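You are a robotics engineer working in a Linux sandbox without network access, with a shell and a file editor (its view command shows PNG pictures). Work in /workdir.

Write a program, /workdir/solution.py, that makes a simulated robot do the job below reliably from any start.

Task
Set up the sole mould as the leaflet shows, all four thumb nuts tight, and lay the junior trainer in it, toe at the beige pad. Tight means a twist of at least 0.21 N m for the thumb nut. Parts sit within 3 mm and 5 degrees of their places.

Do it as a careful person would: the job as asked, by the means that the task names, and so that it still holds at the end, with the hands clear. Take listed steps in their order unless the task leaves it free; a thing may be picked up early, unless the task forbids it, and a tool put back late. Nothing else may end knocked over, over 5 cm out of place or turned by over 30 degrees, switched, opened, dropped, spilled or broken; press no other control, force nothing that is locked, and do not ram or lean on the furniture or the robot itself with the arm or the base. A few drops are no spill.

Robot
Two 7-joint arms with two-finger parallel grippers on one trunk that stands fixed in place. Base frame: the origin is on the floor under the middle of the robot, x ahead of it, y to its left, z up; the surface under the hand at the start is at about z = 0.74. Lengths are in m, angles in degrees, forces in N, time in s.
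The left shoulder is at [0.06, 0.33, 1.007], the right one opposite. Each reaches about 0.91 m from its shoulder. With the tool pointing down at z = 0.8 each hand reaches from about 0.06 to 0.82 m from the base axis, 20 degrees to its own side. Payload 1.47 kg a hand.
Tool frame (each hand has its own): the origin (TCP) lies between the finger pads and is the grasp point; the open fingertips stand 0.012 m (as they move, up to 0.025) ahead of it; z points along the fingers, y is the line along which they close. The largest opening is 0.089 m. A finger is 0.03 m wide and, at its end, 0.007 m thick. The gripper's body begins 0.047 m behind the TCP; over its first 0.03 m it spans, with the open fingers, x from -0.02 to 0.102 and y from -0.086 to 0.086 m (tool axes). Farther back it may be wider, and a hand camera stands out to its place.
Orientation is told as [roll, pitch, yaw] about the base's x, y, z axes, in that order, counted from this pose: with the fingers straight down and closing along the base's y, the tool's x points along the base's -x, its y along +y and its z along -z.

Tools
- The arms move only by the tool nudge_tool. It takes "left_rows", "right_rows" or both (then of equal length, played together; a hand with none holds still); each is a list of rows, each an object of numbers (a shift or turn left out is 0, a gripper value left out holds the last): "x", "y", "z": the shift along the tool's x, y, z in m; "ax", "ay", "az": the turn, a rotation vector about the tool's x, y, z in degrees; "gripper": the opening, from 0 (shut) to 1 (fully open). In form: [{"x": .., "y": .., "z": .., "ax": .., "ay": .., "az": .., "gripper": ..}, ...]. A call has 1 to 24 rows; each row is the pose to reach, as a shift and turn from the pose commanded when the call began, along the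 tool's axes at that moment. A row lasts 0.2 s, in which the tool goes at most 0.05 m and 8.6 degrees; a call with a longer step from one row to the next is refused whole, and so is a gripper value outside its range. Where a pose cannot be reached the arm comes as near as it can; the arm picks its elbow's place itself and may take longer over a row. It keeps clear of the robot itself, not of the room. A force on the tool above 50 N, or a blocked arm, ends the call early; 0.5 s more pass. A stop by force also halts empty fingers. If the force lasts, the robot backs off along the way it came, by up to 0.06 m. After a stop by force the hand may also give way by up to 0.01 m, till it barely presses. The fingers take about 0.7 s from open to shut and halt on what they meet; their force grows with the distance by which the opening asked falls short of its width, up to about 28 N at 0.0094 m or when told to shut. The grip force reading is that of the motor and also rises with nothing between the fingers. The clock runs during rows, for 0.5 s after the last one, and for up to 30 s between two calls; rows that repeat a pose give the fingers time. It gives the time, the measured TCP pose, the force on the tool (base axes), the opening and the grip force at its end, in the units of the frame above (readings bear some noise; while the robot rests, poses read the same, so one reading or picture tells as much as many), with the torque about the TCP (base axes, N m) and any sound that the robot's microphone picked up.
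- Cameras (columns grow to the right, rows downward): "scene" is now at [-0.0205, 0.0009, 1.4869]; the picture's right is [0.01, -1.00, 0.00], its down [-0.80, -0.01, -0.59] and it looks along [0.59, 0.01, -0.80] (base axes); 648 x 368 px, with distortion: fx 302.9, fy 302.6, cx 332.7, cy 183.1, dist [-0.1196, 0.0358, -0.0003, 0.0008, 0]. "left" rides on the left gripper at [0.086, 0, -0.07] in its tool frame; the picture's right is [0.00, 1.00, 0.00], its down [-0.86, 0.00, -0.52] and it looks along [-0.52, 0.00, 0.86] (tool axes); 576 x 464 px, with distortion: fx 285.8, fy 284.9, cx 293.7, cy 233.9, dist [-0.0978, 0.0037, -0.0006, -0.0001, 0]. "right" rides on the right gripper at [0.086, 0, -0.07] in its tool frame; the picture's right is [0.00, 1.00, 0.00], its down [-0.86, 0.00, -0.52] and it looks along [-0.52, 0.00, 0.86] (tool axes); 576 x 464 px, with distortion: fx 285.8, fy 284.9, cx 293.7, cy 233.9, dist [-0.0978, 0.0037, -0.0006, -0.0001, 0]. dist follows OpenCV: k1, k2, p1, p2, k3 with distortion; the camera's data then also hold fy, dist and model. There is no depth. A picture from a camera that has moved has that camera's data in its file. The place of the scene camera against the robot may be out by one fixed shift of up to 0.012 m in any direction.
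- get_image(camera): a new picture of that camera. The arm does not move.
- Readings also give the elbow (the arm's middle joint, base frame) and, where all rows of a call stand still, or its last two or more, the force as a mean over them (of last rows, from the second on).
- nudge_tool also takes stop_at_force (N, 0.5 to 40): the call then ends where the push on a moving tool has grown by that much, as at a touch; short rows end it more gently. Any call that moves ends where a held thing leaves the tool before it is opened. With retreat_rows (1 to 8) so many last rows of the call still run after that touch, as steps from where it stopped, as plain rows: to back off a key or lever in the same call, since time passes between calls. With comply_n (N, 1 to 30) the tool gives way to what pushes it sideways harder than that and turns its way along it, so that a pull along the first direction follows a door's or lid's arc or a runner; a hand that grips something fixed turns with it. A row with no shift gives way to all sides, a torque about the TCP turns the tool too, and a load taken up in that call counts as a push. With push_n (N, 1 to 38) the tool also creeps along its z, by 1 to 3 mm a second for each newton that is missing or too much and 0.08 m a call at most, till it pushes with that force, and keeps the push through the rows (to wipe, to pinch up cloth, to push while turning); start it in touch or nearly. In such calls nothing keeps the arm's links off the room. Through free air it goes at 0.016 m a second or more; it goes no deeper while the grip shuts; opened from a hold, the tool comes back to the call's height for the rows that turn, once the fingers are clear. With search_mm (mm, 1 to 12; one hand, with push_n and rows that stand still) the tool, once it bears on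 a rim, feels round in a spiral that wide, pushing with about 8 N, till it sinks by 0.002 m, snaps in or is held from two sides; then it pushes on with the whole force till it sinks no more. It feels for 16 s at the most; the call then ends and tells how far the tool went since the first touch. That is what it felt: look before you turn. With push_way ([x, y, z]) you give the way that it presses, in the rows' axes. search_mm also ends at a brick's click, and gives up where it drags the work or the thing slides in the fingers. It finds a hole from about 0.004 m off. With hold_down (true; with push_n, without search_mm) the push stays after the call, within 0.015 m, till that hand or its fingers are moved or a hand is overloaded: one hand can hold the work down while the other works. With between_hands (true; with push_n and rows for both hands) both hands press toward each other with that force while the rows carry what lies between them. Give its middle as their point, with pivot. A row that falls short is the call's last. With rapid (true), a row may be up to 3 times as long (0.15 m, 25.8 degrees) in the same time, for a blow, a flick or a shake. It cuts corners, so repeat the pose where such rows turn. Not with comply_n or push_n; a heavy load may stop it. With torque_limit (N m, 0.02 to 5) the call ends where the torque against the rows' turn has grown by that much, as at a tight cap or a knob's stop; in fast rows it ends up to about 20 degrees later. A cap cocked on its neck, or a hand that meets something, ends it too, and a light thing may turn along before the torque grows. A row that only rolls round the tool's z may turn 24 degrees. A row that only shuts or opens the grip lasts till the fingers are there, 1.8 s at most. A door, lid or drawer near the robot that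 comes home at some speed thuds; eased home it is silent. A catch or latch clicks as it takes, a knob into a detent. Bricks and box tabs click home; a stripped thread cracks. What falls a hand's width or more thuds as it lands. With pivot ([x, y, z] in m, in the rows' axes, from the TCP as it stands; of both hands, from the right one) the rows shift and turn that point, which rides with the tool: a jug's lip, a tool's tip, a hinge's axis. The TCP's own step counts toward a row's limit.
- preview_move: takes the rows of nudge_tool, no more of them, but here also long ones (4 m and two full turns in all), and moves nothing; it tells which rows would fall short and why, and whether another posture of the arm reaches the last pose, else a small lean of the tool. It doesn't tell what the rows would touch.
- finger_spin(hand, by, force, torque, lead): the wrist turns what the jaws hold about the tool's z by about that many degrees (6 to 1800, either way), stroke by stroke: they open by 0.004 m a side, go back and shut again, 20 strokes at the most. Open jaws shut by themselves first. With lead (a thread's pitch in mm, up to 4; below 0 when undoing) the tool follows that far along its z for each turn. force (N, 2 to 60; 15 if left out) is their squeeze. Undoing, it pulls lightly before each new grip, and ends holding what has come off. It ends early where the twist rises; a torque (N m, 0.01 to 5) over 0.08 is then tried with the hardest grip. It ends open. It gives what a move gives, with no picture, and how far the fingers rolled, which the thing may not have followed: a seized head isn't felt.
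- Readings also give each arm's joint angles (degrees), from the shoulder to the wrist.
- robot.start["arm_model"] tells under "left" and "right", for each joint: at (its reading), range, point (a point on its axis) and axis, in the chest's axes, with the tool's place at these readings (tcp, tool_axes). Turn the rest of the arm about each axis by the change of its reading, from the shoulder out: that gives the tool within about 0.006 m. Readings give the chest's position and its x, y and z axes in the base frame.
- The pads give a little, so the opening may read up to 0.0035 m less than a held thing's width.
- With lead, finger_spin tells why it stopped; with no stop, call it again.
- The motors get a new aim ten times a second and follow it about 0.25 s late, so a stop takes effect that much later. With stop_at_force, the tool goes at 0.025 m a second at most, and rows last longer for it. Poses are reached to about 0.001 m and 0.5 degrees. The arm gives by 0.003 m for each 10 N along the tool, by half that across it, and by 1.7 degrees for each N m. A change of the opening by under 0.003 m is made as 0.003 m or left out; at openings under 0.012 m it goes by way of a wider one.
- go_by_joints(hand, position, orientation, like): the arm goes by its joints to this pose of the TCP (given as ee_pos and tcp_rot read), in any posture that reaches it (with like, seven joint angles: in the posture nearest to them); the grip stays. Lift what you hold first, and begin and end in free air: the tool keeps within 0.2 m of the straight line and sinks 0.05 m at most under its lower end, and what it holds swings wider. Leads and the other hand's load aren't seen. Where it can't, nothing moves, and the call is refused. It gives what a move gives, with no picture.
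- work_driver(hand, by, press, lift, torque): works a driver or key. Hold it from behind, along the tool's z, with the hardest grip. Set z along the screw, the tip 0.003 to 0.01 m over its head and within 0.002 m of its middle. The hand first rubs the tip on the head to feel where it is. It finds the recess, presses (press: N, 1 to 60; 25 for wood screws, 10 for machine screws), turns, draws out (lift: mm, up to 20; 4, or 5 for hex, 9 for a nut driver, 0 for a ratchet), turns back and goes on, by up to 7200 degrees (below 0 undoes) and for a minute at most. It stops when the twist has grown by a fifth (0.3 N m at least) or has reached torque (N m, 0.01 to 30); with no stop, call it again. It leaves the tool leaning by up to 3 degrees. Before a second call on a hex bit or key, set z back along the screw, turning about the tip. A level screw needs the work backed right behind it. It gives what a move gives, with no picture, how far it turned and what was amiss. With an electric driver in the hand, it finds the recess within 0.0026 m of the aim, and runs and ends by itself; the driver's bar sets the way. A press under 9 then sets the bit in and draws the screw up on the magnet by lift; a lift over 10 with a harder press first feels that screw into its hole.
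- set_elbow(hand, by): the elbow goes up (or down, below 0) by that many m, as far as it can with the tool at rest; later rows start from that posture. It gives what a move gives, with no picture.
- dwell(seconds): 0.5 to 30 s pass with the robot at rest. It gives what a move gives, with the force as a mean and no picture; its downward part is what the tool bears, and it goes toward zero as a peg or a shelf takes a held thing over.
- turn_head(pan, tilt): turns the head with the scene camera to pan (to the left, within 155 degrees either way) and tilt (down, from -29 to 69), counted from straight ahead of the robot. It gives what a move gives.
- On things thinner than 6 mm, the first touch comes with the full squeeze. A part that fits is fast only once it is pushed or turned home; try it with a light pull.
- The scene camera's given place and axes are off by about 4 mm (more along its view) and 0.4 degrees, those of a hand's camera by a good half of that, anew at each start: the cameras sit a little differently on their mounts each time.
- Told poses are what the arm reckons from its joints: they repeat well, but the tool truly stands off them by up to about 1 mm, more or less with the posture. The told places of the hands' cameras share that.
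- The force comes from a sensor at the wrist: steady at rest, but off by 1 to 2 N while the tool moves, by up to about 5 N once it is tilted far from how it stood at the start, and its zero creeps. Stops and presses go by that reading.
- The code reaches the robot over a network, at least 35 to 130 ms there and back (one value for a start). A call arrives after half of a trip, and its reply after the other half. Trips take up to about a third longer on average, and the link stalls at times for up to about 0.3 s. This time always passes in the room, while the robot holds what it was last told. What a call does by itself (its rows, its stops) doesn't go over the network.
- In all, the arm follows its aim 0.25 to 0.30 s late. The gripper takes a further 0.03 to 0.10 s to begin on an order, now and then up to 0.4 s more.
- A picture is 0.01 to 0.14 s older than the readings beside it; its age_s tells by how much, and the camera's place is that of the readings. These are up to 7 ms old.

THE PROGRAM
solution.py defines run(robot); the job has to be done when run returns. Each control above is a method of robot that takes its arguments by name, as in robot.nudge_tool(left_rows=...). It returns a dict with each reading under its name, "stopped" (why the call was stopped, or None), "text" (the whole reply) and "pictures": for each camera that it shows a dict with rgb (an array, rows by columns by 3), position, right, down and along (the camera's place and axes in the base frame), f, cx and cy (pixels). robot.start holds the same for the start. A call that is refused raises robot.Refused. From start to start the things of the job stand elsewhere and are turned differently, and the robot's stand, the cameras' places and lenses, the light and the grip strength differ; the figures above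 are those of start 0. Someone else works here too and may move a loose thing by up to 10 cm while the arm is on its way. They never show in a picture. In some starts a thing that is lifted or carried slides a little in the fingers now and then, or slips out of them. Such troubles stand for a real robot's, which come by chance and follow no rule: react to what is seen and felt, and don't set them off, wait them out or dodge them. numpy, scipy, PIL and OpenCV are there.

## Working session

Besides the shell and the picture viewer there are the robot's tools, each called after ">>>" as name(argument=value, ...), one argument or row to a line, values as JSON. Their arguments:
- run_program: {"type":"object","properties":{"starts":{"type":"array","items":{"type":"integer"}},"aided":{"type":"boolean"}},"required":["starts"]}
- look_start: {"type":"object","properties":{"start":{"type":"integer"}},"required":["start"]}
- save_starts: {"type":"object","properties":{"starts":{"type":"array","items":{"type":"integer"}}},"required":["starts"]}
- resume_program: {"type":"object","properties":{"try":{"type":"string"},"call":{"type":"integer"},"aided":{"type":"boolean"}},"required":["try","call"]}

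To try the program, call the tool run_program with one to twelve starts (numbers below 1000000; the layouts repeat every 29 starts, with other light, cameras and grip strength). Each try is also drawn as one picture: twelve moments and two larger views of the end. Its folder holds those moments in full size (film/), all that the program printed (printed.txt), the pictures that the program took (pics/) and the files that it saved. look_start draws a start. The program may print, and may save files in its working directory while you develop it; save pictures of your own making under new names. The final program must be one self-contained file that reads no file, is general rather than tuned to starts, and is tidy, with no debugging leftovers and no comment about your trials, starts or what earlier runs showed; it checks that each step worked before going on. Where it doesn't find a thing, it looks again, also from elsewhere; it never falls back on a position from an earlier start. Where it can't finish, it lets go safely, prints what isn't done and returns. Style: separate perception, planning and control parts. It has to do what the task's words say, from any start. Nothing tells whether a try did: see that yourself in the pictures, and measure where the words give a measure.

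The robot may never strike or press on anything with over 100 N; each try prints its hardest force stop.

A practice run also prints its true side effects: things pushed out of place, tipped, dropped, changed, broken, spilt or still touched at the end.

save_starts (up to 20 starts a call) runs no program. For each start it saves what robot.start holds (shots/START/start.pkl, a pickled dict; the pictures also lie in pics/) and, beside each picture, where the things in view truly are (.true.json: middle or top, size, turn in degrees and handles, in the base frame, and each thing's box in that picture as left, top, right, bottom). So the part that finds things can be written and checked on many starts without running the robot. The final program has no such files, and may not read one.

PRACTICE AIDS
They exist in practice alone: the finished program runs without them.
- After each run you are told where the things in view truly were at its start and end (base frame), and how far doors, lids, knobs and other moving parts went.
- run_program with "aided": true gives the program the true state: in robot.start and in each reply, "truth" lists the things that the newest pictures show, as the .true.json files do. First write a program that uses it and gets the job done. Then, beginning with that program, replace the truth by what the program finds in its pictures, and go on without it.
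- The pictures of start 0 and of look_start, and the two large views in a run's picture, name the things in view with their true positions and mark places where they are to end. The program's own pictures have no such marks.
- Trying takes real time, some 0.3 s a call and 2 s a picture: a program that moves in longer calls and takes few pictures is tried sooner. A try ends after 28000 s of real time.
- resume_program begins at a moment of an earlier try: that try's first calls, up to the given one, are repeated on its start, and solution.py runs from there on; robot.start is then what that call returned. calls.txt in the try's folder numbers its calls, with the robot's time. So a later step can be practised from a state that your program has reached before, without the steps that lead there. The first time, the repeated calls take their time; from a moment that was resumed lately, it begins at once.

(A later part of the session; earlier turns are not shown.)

View /workdir/tmp/a.png

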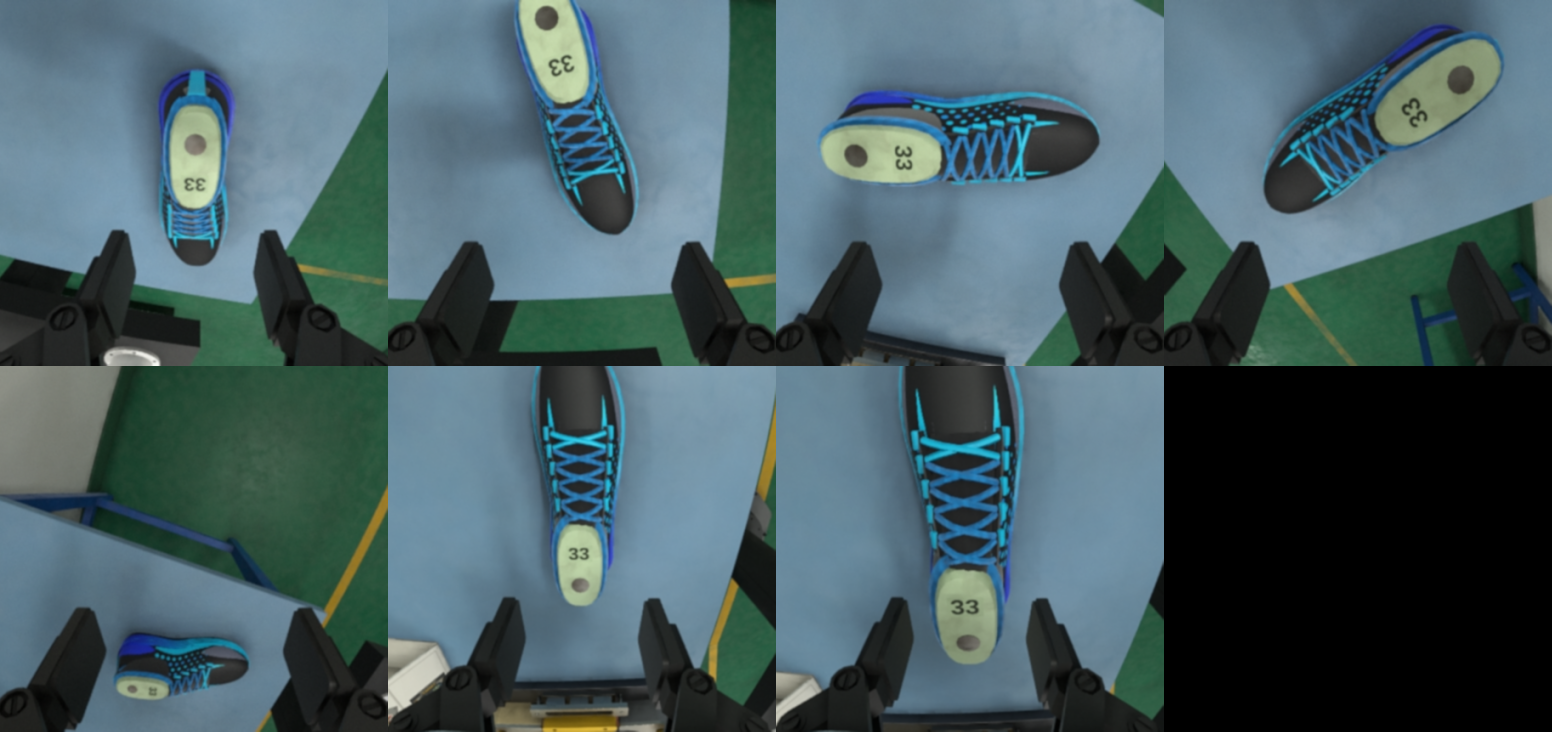

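```bash
cd /workdir; ls; ls dev dev/parts; wc -l dev/parts/*; cat dev/parts/a_geometry.py dev/parts/b_models.py
```

```text
dev
pics
runs
shots
solution.py
start0
tmp
dev:
ba.py
build.py
colours.py
exp1.py
exp2.py
fitbase.py
fitparts.py
fitpins.py
lg.sh
lib0.py
lib1.py
log.py
mont.py
only_survey.py
orth.py
parts
refine.py
rv.py
skip.py
sol.py
t1.py
t10.py
t11.py
t12.py
t13.py
t14.py
t15.py
t2.py
t3.py
t4.py
t5.py
t6.py
t7.py
t8.py
t9.py
t_det.py
t_shoe.py
truth.py
up.py

dev/parts:
a_geometry.py
b_models.py
c_perception.py
d_kin.py
e_planner.py
f_control.py
g_job.py
  114 dev/parts/a_geometry.py
  304 dev/parts/b_models.py
  537 dev/parts/c_perception.py
  103 dev/parts/d_kin.py
  270 dev/parts/e_planner.py
  245 dev/parts/f_control.py
  241 dev/parts/g_job.py
 1814 total
"""Set up the sole mould in the leaflet's order and lay the junior trainer in it.

The file has five parts: geometry, models of the things, perception, planning and control,
followed by the job itself. Poses are 4 x 4 matrices in the robot's base frame, lengths are
in metres (millimetres in the drawings of the parts) and angles in degrees.
"""
import itertools
from contextlib import suppress
from dataclasses import dataclass, field
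from functools import cache, cached_property

import cv2
import numpy as np
from scipy.interpolate import CubicSpline
from scipy.spatial.transform import Rotation

# ======================================================================================
# Geometry
# ======================================================================================

MM = 0.001
UP = np.array([0.0, 0.0, 1.0])
TABLE_Z = 0.74
HANDS = ("left", "right")
HAND_DOWN = np.diag([-1.0, 1.0, -1.0])


def turn(vector):
    """Rotation matrix of a rotation vector in degrees."""
    return Rotation.from_rotvec(np.asarray(vector, float), degrees=True).as_matrix()


def turn_vector(matrix):
    return Rotation.from_matrix(matrix[..., :3, :3]).as_rotvec(degrees=True)


def make_pose(position=(0, 0, 0), rotation=np.eye(3)):
    pose = np.eye(4)
    pose[:3, :3], pose[:3, 3] = rotation, position
    return pose


def flat_pose(x, y, z, yaw=0.0):
    return make_pose((x, y, z), turn(UP * yaw))


def inverse(pose):
    return make_pose(-pose[:3, :3].T @ pose[:3, 3], pose[:3, :3].T)


def apply(pose, points):
    return np.asarray(points) @ pose[:3, :3].T + pose[:3, 3]


def shifted(pose, shift):
    return make_pose(pose[:3, 3] + shift, pose[:3, :3])


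def raised(pose, height):
    return shifted(pose, UP * height)


def yaw_of(pose):
    return np.degrees(np.arctan2(pose[1, 0], pose[0, 0]))


def tilt_of(pose):
    return np.degrees(np.arccos(np.clip(pose[2, 2], -1, 1)))


def slant_of(tool):
    """How far a tool leans about the line along which its fingers close."""
    return np.degrees(np.arctan2(tool[2, 0], -tool[2, 2]))


def wrap(angle):
    return (angle + 180) % 360 - 180


def unit(vector):
    return vector / np.maximum(np.linalg.norm(vector, axis=-1, keepdims=True), 1e-12)


def gap(first, second):
    """Distance and angle between two poses."""
    return (np.linalg.norm(first[:3, 3] - second[:3, 3]),
            np.linalg.norm(turn_vector(inverse(first) @ second)))


def blend(first, second, share):
    """The pose that lies this share of the way from the first to the second."""
    step = inverse(first) @ second
    return first @ make_pose(step[:3, 3] * share, turn(turn_vector(step) * share))


def line(start, end, step, angle=5.0):
    """Poses on the straight way from start to end, no farther apart than the step and the angle."""
    count = int((np.array(gap(start, end)) / (step, angle)).max()) + 1
    return [blend(start, end, (k + 1) / count) for k in range(count)]


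def at_height(points, z):
    return np.column_stack([points, np.full(len(points), z)])


def sample(image, pixels, interpolation=cv2.INTER_LINEAR):
    """The image's values at an array of (column, row) places; zero outside it."""
    flat = np.clip(pixels, -9, 9999).astype(np.float32).reshape(-1, 2)
    count = len(flat)
    grid = np.vstack([flat, np.zeros((512 - count % 512, 2), np.float32)]).reshape(-1, 512, 2)
    values = cv2.remap(image, grid, None, interpolation).reshape((-1,) + image.shape[2:])
    return values[:count].reshape(pixels.shape[:-1] + image.shape[2:])


# ======================================================================================
# Models: the parts, the mould and the gripper
# ======================================================================================


def circle(x, y, radius):
    angle = np.linspace(0, 2 * np.pi, 24, endpoint=False)
    return np.column_stack([x + radius * np.cos(angle), y + radius * np.sin(angle)])


def rounded(corners, radius):
    """A polygon with its corners rounded off."""
    corners, points = np.asarray(corners, float), []
    for before, corner, after in zip(np.roll(corners, 1, 0), corners, np.roll(corners, -1, 0)):
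        start, end = corner + unit(before - corner) * radius, corner + unit(after - corner) * radius
        if unit(corner - before) @ unit(after - corner) > 0.9:
            points.append(corner)
        else:
            points += [start, 0.3 * (start + end) + 0.4 * corner, end]
    return np.array(points)


def oblong(x, y, width, length, radius=0.5):
    return rounded(np.array([(-1, -1), (1, -1), (1, 1), (-1, 1)]) * (width / 2, length / 2) + (x, y), radius)


def mirrored(half):
    """The closed outline of a symmetric shape, from its half at positive x."""
    half = np.asarray(half, float)
    return np.vstack([half, half[half[:, 0] > 0][::-1] * (-1, 1)])


def quarter(radii):
    """A smooth quarter curve from +y to +x, given by its radii at even angles."""
    angle = np.linspace(0, np.pi / 2, 19)
    radius = CubicSpline(np.linspace(0, np.pi / 2, len(radii)), radii)(angle)
    return np.column_stack([radius * np.sin(angle), radius * np.cos(angle)])


def horseshoe(bay, back_x, side_y, mouth_x):
    """Outline of an end pad or a clamp plate, with its back toward +y."""
    half = np.vstack([quarter(bay) - (0, 45), [(mouth_x, -51), (58, -51), (58, side_y), (back_x, 51)]])
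    return rounded(mirrored(half), 2.8)


def sole_outline():
    side = [(29.7, -70), (29.5, -55), (29.7, -40), (30.3, -25), (31.9, -10), (33.9, 5), (35.2, 20),
            (36.1, 35), (36.3, 50), (36.1, 60)]
    heel = quarter([24.5, 24.8, 25.5, 26.6, 27.9, 29.0, 29.7]) * (1, -1) - (0, 85)
    toe = quarter([38.7, 39.9, 39.9, 38.7, 37.2, 35.8, 34.9, 34.3, 34.5, 35.1])[::-1] + (0, 70)
    return mirrored(np.vstack([heel, side, toe]))


def oval(y, half_width, half_length, power=2.7):
    ring = circle(0, 0, 1)
    ring = np.vstack([ring, ring @ turn(UP * 7.5)[:2, :2].T])
    ring = ring[np.argsort(np.arctan2(ring[:, 1], ring[:, 0]))]
    ring /= (np.abs(ring) ** power).sum(1, keepdims=True) ** (1 / power)
    return ring * (half_width, half_length) + (0, y)


def along_outline(outline, z, spacing, hole=False):
    """Evenly spaced rows of (point, tangent) round an outline, material to the left, from mm into metres."""
    if (cv2.contourArea(outline.astype(np.float32), oriented=True) < 0) != hole:
        outline = outline[::-1]
    closed = np.vstack([outline, outline[:1]])
    length = np.r_[0, np.cumsum(np.linalg.norm(np.diff(closed, axis=0), axis=1))]
    count = max(10, int(length[-1] / spacing))
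    where = (np.arange(count) + 0.5) * length[-1] / count

    def point(distance):
        return np.column_stack([np.interp(distance % length[-1], length, closed[:, k]) for k in (0, 1)])

    tangent = unit(point(where + 0.6) - point(where - 0.6))
    return np.hstack([at_height(point(where), z) * MM, at_height(tangent, 0)])


def inside_outline(outline, holes, spacing, margin):
    """Grid points (mm) that lie at least the margin inside the outline and outside the holes."""
    def depth(polygon, point):
        return cv2.pointPolygonTest(polygon.astype(np.float32), point, True)

    xs, ys = (np.arange(-count, count + 1) * spacing for count in np.abs(outline).max(0) // spacing)
    return np.array([point for point in itertools.product(xs.tolist(), ys.tolist())
                     if depth(outline, point) >= margin and all(depth(h, point) <= -margin for h in holes)])


@dataclass(frozen=True)
class Site:
    """Where the fingers may take a thing, in mm: they close on (x, y) along the heading."""
    x: float
    y: float
    heading: float
    span: float             # the material between them is no wider than this
    low: float              # their tips stay this far above the thing's underside
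    handicap: float = 0.0


FAR = 50.0      # distances beyond this many mm are not told apart


@dataclass(eq=False)
class Shape:
    """A kind of thing, drawn in mm with the origin under its middle and +y toward the mould's toe."""
    name: str
    colour: str
    height: float
    outline: np.ndarray                         # of the top face
    holes: list = field(default_factory=list)
    marks: list = field(default_factory=list)   # further visible outlines, as (outline, z)
    bulk: list = None                           # what it fills, as (outline, top), if not a prism
    symmetry: int = 1                           # turns that leave it alike; 0 for a round thing
    sites: list = field(default_factory=list)
    soft: bool = False                          # squashes in the grip
    tilts: bool = False                         # may rest askew on the rails

    def __post_init__(self):
        self.top = self.height * MM
        self.bulk = self.bulk or [(self.outline, self.height)]
        self.radius = np.linalg.norm(self.outline, axis=1).max() * MM
        self.extent = max(np.linalg.norm(outline, axis=1).max() for outline, _ in self.bulk) * MM
        spacing = np.clip(self.radius / MM / 22, 1.5, 5.0)
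        rims = [along_outline(self.outline, self.height, spacing)]
        rims += [along_outline(hole, self.height, spacing * 0.6, hole=True) for hole in self.holes]
        self.rim_count = len(rims[0])
        self.edges = np.vstack(rims + [along_outline(mark, z, spacing * 0.6) for mark, z in self.marks])
        self.foot = along_outline(self.bulk[0][0], 0, spacing)
        self.face = at_height(inside_outline(self.outline, self.holes, 1.8 * spacing, 2.0), self.height) * MM
        self.underside = np.vstack([self.foot[:, :3], self.face * (1, 1, 0)])

    def alike(self, pose):
        """All poses in which the thing looks as it does in this one."""
        count = self.symmetry or 24
        return [pose @ flat_pose(0, 0, 0, 360 * k / count) for k in range(count)]

    def edges_from(self, eye, aloft=False):
        """The edges for an eye in its own frame; a small thing in the air shows its lower rim too."""
        if not aloft or self.extent > 0.03:
            return self.edges.copy()
        facing = (unit(eye - self.foot[:, :3]) * np.cross(self.foot[:, 3:], UP)).sum(1)
        return np.vstack([self.edges, self.foot[facing > 0.25]])

    @cached_property
    def nearness(self):
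        """For each top of the bulk, a map in mm of how much nearer than FAR its outlines are."""
        half, maps = int(self.extent / MM + FAR), {}
        for outline, top in self.bulk:
            outside = maps.setdefault(top, np.ones((2 * half + 1, 2 * half + 1), np.uint8))
            cv2.fillPoly(outside, [np.round((outline + half) * 16).astype(np.int32)], 0, shift=4)
        return {top: np.maximum(FAR - cv2.distanceTransform(outside, cv2.DIST_L2, 5), 0)
                for top, outside in maps.items()}

    def room(self, points):
        """How far (mm) points in its own frame are from it; room above it counts threefold."""
        local, room = points / MM, np.full(points.shape[:-1], FAR)
        for top, nearness in self.nearness.items():
            beside = FAR - sample(nearness, local[..., :2] + len(nearness) // 2)
            room = np.minimum(room, np.maximum(beside, 3 * (local[..., 2] - top)))
        return room


class Lasted(Shape):
    """A shoe, known by the pale last in it: where the last's side is in view, the collar bounds it."""

    def edges_from(self, eye, aloft=False):
        edges = self.edges.copy()
        rim = edges[:self.rim_count]
        side = (rim[:, :3] - rim[:, :3].mean(0)) * 0.052 - UP * 0.0065
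        facing = ((eye - rim[:, :3]) * np.cross(side, rim[:, 3:])).sum(1) > 0
        rim[facing, :3] += side[facing]
        return edges


def horseshoe_sites(back, lows):
    """From the back to the bay, or else by one of the two horns."""
    return [Site(x, back * y, heading, span, low, handicap + 0.8 * (low - lows[0]))
            for x, y, heading, span, handicap in ((0, 20, 90, 75, 0), (-50, -44, 0, 40, 12), (50, -44, 0, 40, 12))
            for low in lows]


HEEL_BAY = np.array([41.0, 41.05, 41.1, 41.15, 41.1, 40.8, 40.1, 39.1, 38.0, 37.4])
TOE_BAY = np.array([40.6, 41.6, 42.05, 41.7, 41.0, 40.3, 39.9, 39.9, 40.5, 41.7])
HEEL_HOLES = [circle(x, -27, 4.8) for x in (-30, 30)]
TOE_HOLES = [circle(x, 25, 4.8) for x in (-37, 37)]
KEYHOLE = mirrored([(0, -41.3), (3.6, -40.3), (6.3, -37.6), (7.2, -34), (6.3, -30.4), (4, -28), (4, -12)])
TRAINER_SOLE = mirrored([(0, -114), (18, -110), (31, -95), (33, -70), (33, -25), (39, 15), (41, 50),
                         (36, 80), (22, 104), (0, 114)])

SOLE_PAD = Shape("sole pad", "brown", 10, sole_outline(), [circle(0, y, 3.6) for y in (-75, 50)],
                 sites=[Site(0, -42, 0, 80, 1.5), Site(0, -15, 0, 80, 1.5, 1), Site(0, 45, 0, 80, 1.5, 2)],
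                 soft=True)
BLOCK = Shape("wall block", "steel", 24, oblong(0, 0, 22, 34, 2), [circle(0, 0, 3.4)], symmetry=2,
              sites=[Site(0, 0, 0, 40, 12), Site(0, 0, 90, 40, 12, 1)])
COVER = Shape("slotted cover", "steel", 9, oblong(0, 0, 30, 172, 3),
              [circle(0, -75, 3.6), circle(0, 75, 3.6), oblong(0, 0, 13.8, 119.8, 5)], symmetry=2,
              sites=[Site(0, y, 0, 40, 1.5, abs(y) / 12) for y in (0, -20, 20, -40, 40)])
SIDE_PAD = Shape("yellow side pad", "yellow", 50, oblong(0, 0, 18, 132, 4),
                 [circle(0, y, 3.6) for y in (-45, 45)], symmetry=2, soft=True,
                 sites=[Site(0, y, 0, 40, 35, abs(y) / 15) for y in (0, -20, 20, -40, 40)])
TOE_PAD = Shape("beige toe pad", "beige", 42, horseshoe(TOE_BAY, 47.3, 33, 42.7), TOE_HOLES,
                sites=horseshoe_sites(1, [24]), soft=True)
HEEL_PAD = Shape("grey heel pad", "grey", 42, horseshoe(HEEL_BAY, 40, 21, 37.4) * (1, -1), HEEL_HOLES,
                 sites=horseshoe_sites(-1, [24]), soft=True)
TOE_PLATE = Shape("toe clamp plate", "steel", 6, horseshoe(TOE_BAY + 2, 47.3, 33, 44.7),
                  TOE_HOLES + [oblong(0, 26, 8.8, 28, 4.3)], sites=horseshoe_sites(1, [0.8, 1.8, 2.8]), tilts=True)
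HEEL_PLATE = Shape("heel clamp plate", "steel", 6, horseshoe(HEEL_BAY + 2, 40, 21, 39.4) * (1, -1),
                   HEEL_HOLES + [KEYHOLE], sites=horseshoe_sites(-1, [0.8, 1.8, 2.8]), tilts=True)
NUT = Shape("thumb nut", "brass", 18, circle(0, 0, 13.75), [circle(0, 0, 4.15)], symmetry=0,
            sites=[Site(0, 0, 0, 40, 4)])
TRAINER = Lasted("junior trainer", "last", 101, oval(-57.9, 16.5, 36.8), marks=[(circle(0, -71, 7.5), 101)],
                 bulk=[(TRAINER_SOLE, 52), (oval(-25, 29, 85), 72), (oval(-52, 23, 50), 101)],
                 sites=[Site(0, -40, 0, 60, 76)])
LEAFLET_SLOPE = 54.0

MOULD_TOP = 16
STUDS = [(-37, 146), (37, 146), (-30, -148), (30, -148)]
PINS = ([(0, 50, 25), (0, -75, 25)]
        + [(x, y, 33) for x in (-54, 54) for y in (-45, 45)]
        + [(x, y, 52) for x in (-81, 81) for y in (-75, 75)])
STUD_TOP = 80
RACKS = [oblong(x, 0, 32.2, 130.4) for x in (-81, 81)]
POCKETS = [(x, y) for x in (-81, 81) for y in (42, 0, -42)]
BOLTS = [circle(x, y, 9.4) for x in (-88, 88) for y in (-162, 162)]
MOULD = Shape("mould base", "dark", MOULD_TOP, oblong(0, 0, 209.7, 359.7),
              marks=([(rack, 26) for rack in RACKS] + [(bolt, 18.6) for bolt in BOLTS]
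                     + [(oblong(x, y, 23.8, 36), 26) for x, y in POCKETS]
                     + [(circle(x, y, 1.8), z) for x, y, z in PINS]
                     + [(circle(x, y, 2.9), STUD_TOP) for x, y in STUDS]),
              bulk=([(oblong(0, 0, 210, 360), MOULD_TOP)] + [(rack, 26) for rack in RACKS]
                    + [(bolt, 25) for bolt in BOLTS] + [(circle(x, y, 3), z) for x, y, z in PINS]
                    + [(circle(x, y, 4), STUD_TOP) for x, y in STUDS]))

NUT_DOWN = 64           # a tight nut's underside
THREAD_START = 73       # where a nut rests before it is turned
THREAD_PITCH = 1.25 * MM


@dataclass(eq=False)
class Seat:
    """Where a thing belongs in the mould's frame, and how far above that its guides begin."""
    shape: Shape
    pose: np.ndarray
    entry: float = 0.0


def seats(shape, places, z, guide_top):
    return [Seat(shape, flat_pose(x * MM, y * MM, z * MM), (guide_top - z) * MM) for x, y in places]


MOULD_STEPS = [
    seats(SOLE_PAD, [(0, 0)], 16, 26),
    seats(BLOCK, POCKETS, 16, 26),
    seats(COVER, [(-81, 0), (81, 0)], 40, 52),
    seats(SIDE_PAD, [(-54, 0), (54, 0)], 16, 33),
    seats(TOE_PAD, [(0, 121)], 16, STUD_TOP), seats(HEEL_PAD, [(0, -121)], 16, STUD_TOP),
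    seats(TOE_PLATE, [(0, 121)], 58, STUD_TOP), seats(HEEL_PLATE, [(0, -121)], 58, STUD_TOP),
]
NUT_SEATS = seats(NUT, STUDS, THREAD_START, STUD_TOP)
TRAINER_SEATS = seats(TRAINER, [(0, 0)], 26, 66)
STOCK = {SOLE_PAD: 1, SIDE_PAD: 2, NUT: 4, TRAINER: 1, TOE_PAD: 1, HEEL_PAD: 1,
         TOE_PLATE: 1, HEEL_PLATE: 1, COVER: 2, BLOCK: 6}

FULL_OPENING = 0.0887
CAMERA_PLACE = np.array([0.086, 0.0, -0.07])
CAMERA_PITCH = 31.0


def fingertip(opening):
    """How far the fingertips stand ahead of the TCP; they swing forward as they close."""
    return np.interp(opening / MM, [0, 8, 22, 36, 53.3, 70.7, 88.7],
                     [24.6, 25.2, 25.3, 24.7, 22.5, 18.5, 12.5]) * MM


def finger_boxes(opening):
    """Both fingers and their links as (low corner, high corner) in the tool frame."""
    inner, tip = opening / MM / 2, fingertip(opening) / MM
    boxes = np.array([[(-15, inner, tip - 18), (15, inner + 7, tip)],
                      [(-15, inner, tip - 39), (15, inner + 12, tip - 18)],
                      [(-16, inner - 2, tip - 56), (16, inner + 16, tip - 38)],
                      [(-14, inner, -60), (14, inner + 42, tip - 53)]]) * MM
    return np.vstack([boxes, np.sort(boxes * (1, -1, 1), axis=1)])


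BODY_BOXES = np.array([[(-20, -55, -77), (38, 55, -50)],
                       [(-42, -60, -160), (42, 60, -72)],
                       [(62, -25, -120), (102, 25, -47)],
                       [(-55, -55, -290), (55, 55, -160)]]) * MM


@cache
def skin(opening_mm):
    """Points all over the fingers at this opening, or over the gripper's body if it is None."""
    boxes, spacing = (BODY_BOXES, 9 * MM) if opening_mm is None else (finger_boxes(opening_mm * MM), 4 * MM)
    points = []
    for low, high in boxes:
        grid = np.stack(np.meshgrid(*(np.linspace(a, b, int((b - a) / spacing) + 2) for a, b in zip(low, high))), -1)
        points.append(grid[((grid == low) | (grid == high)).any(-1)])
    return np.vstack(points)


def gripper_points(opening):
    return np.vstack([skin(round(min(opening, FULL_OPENING) / MM)), skin(None)])
```

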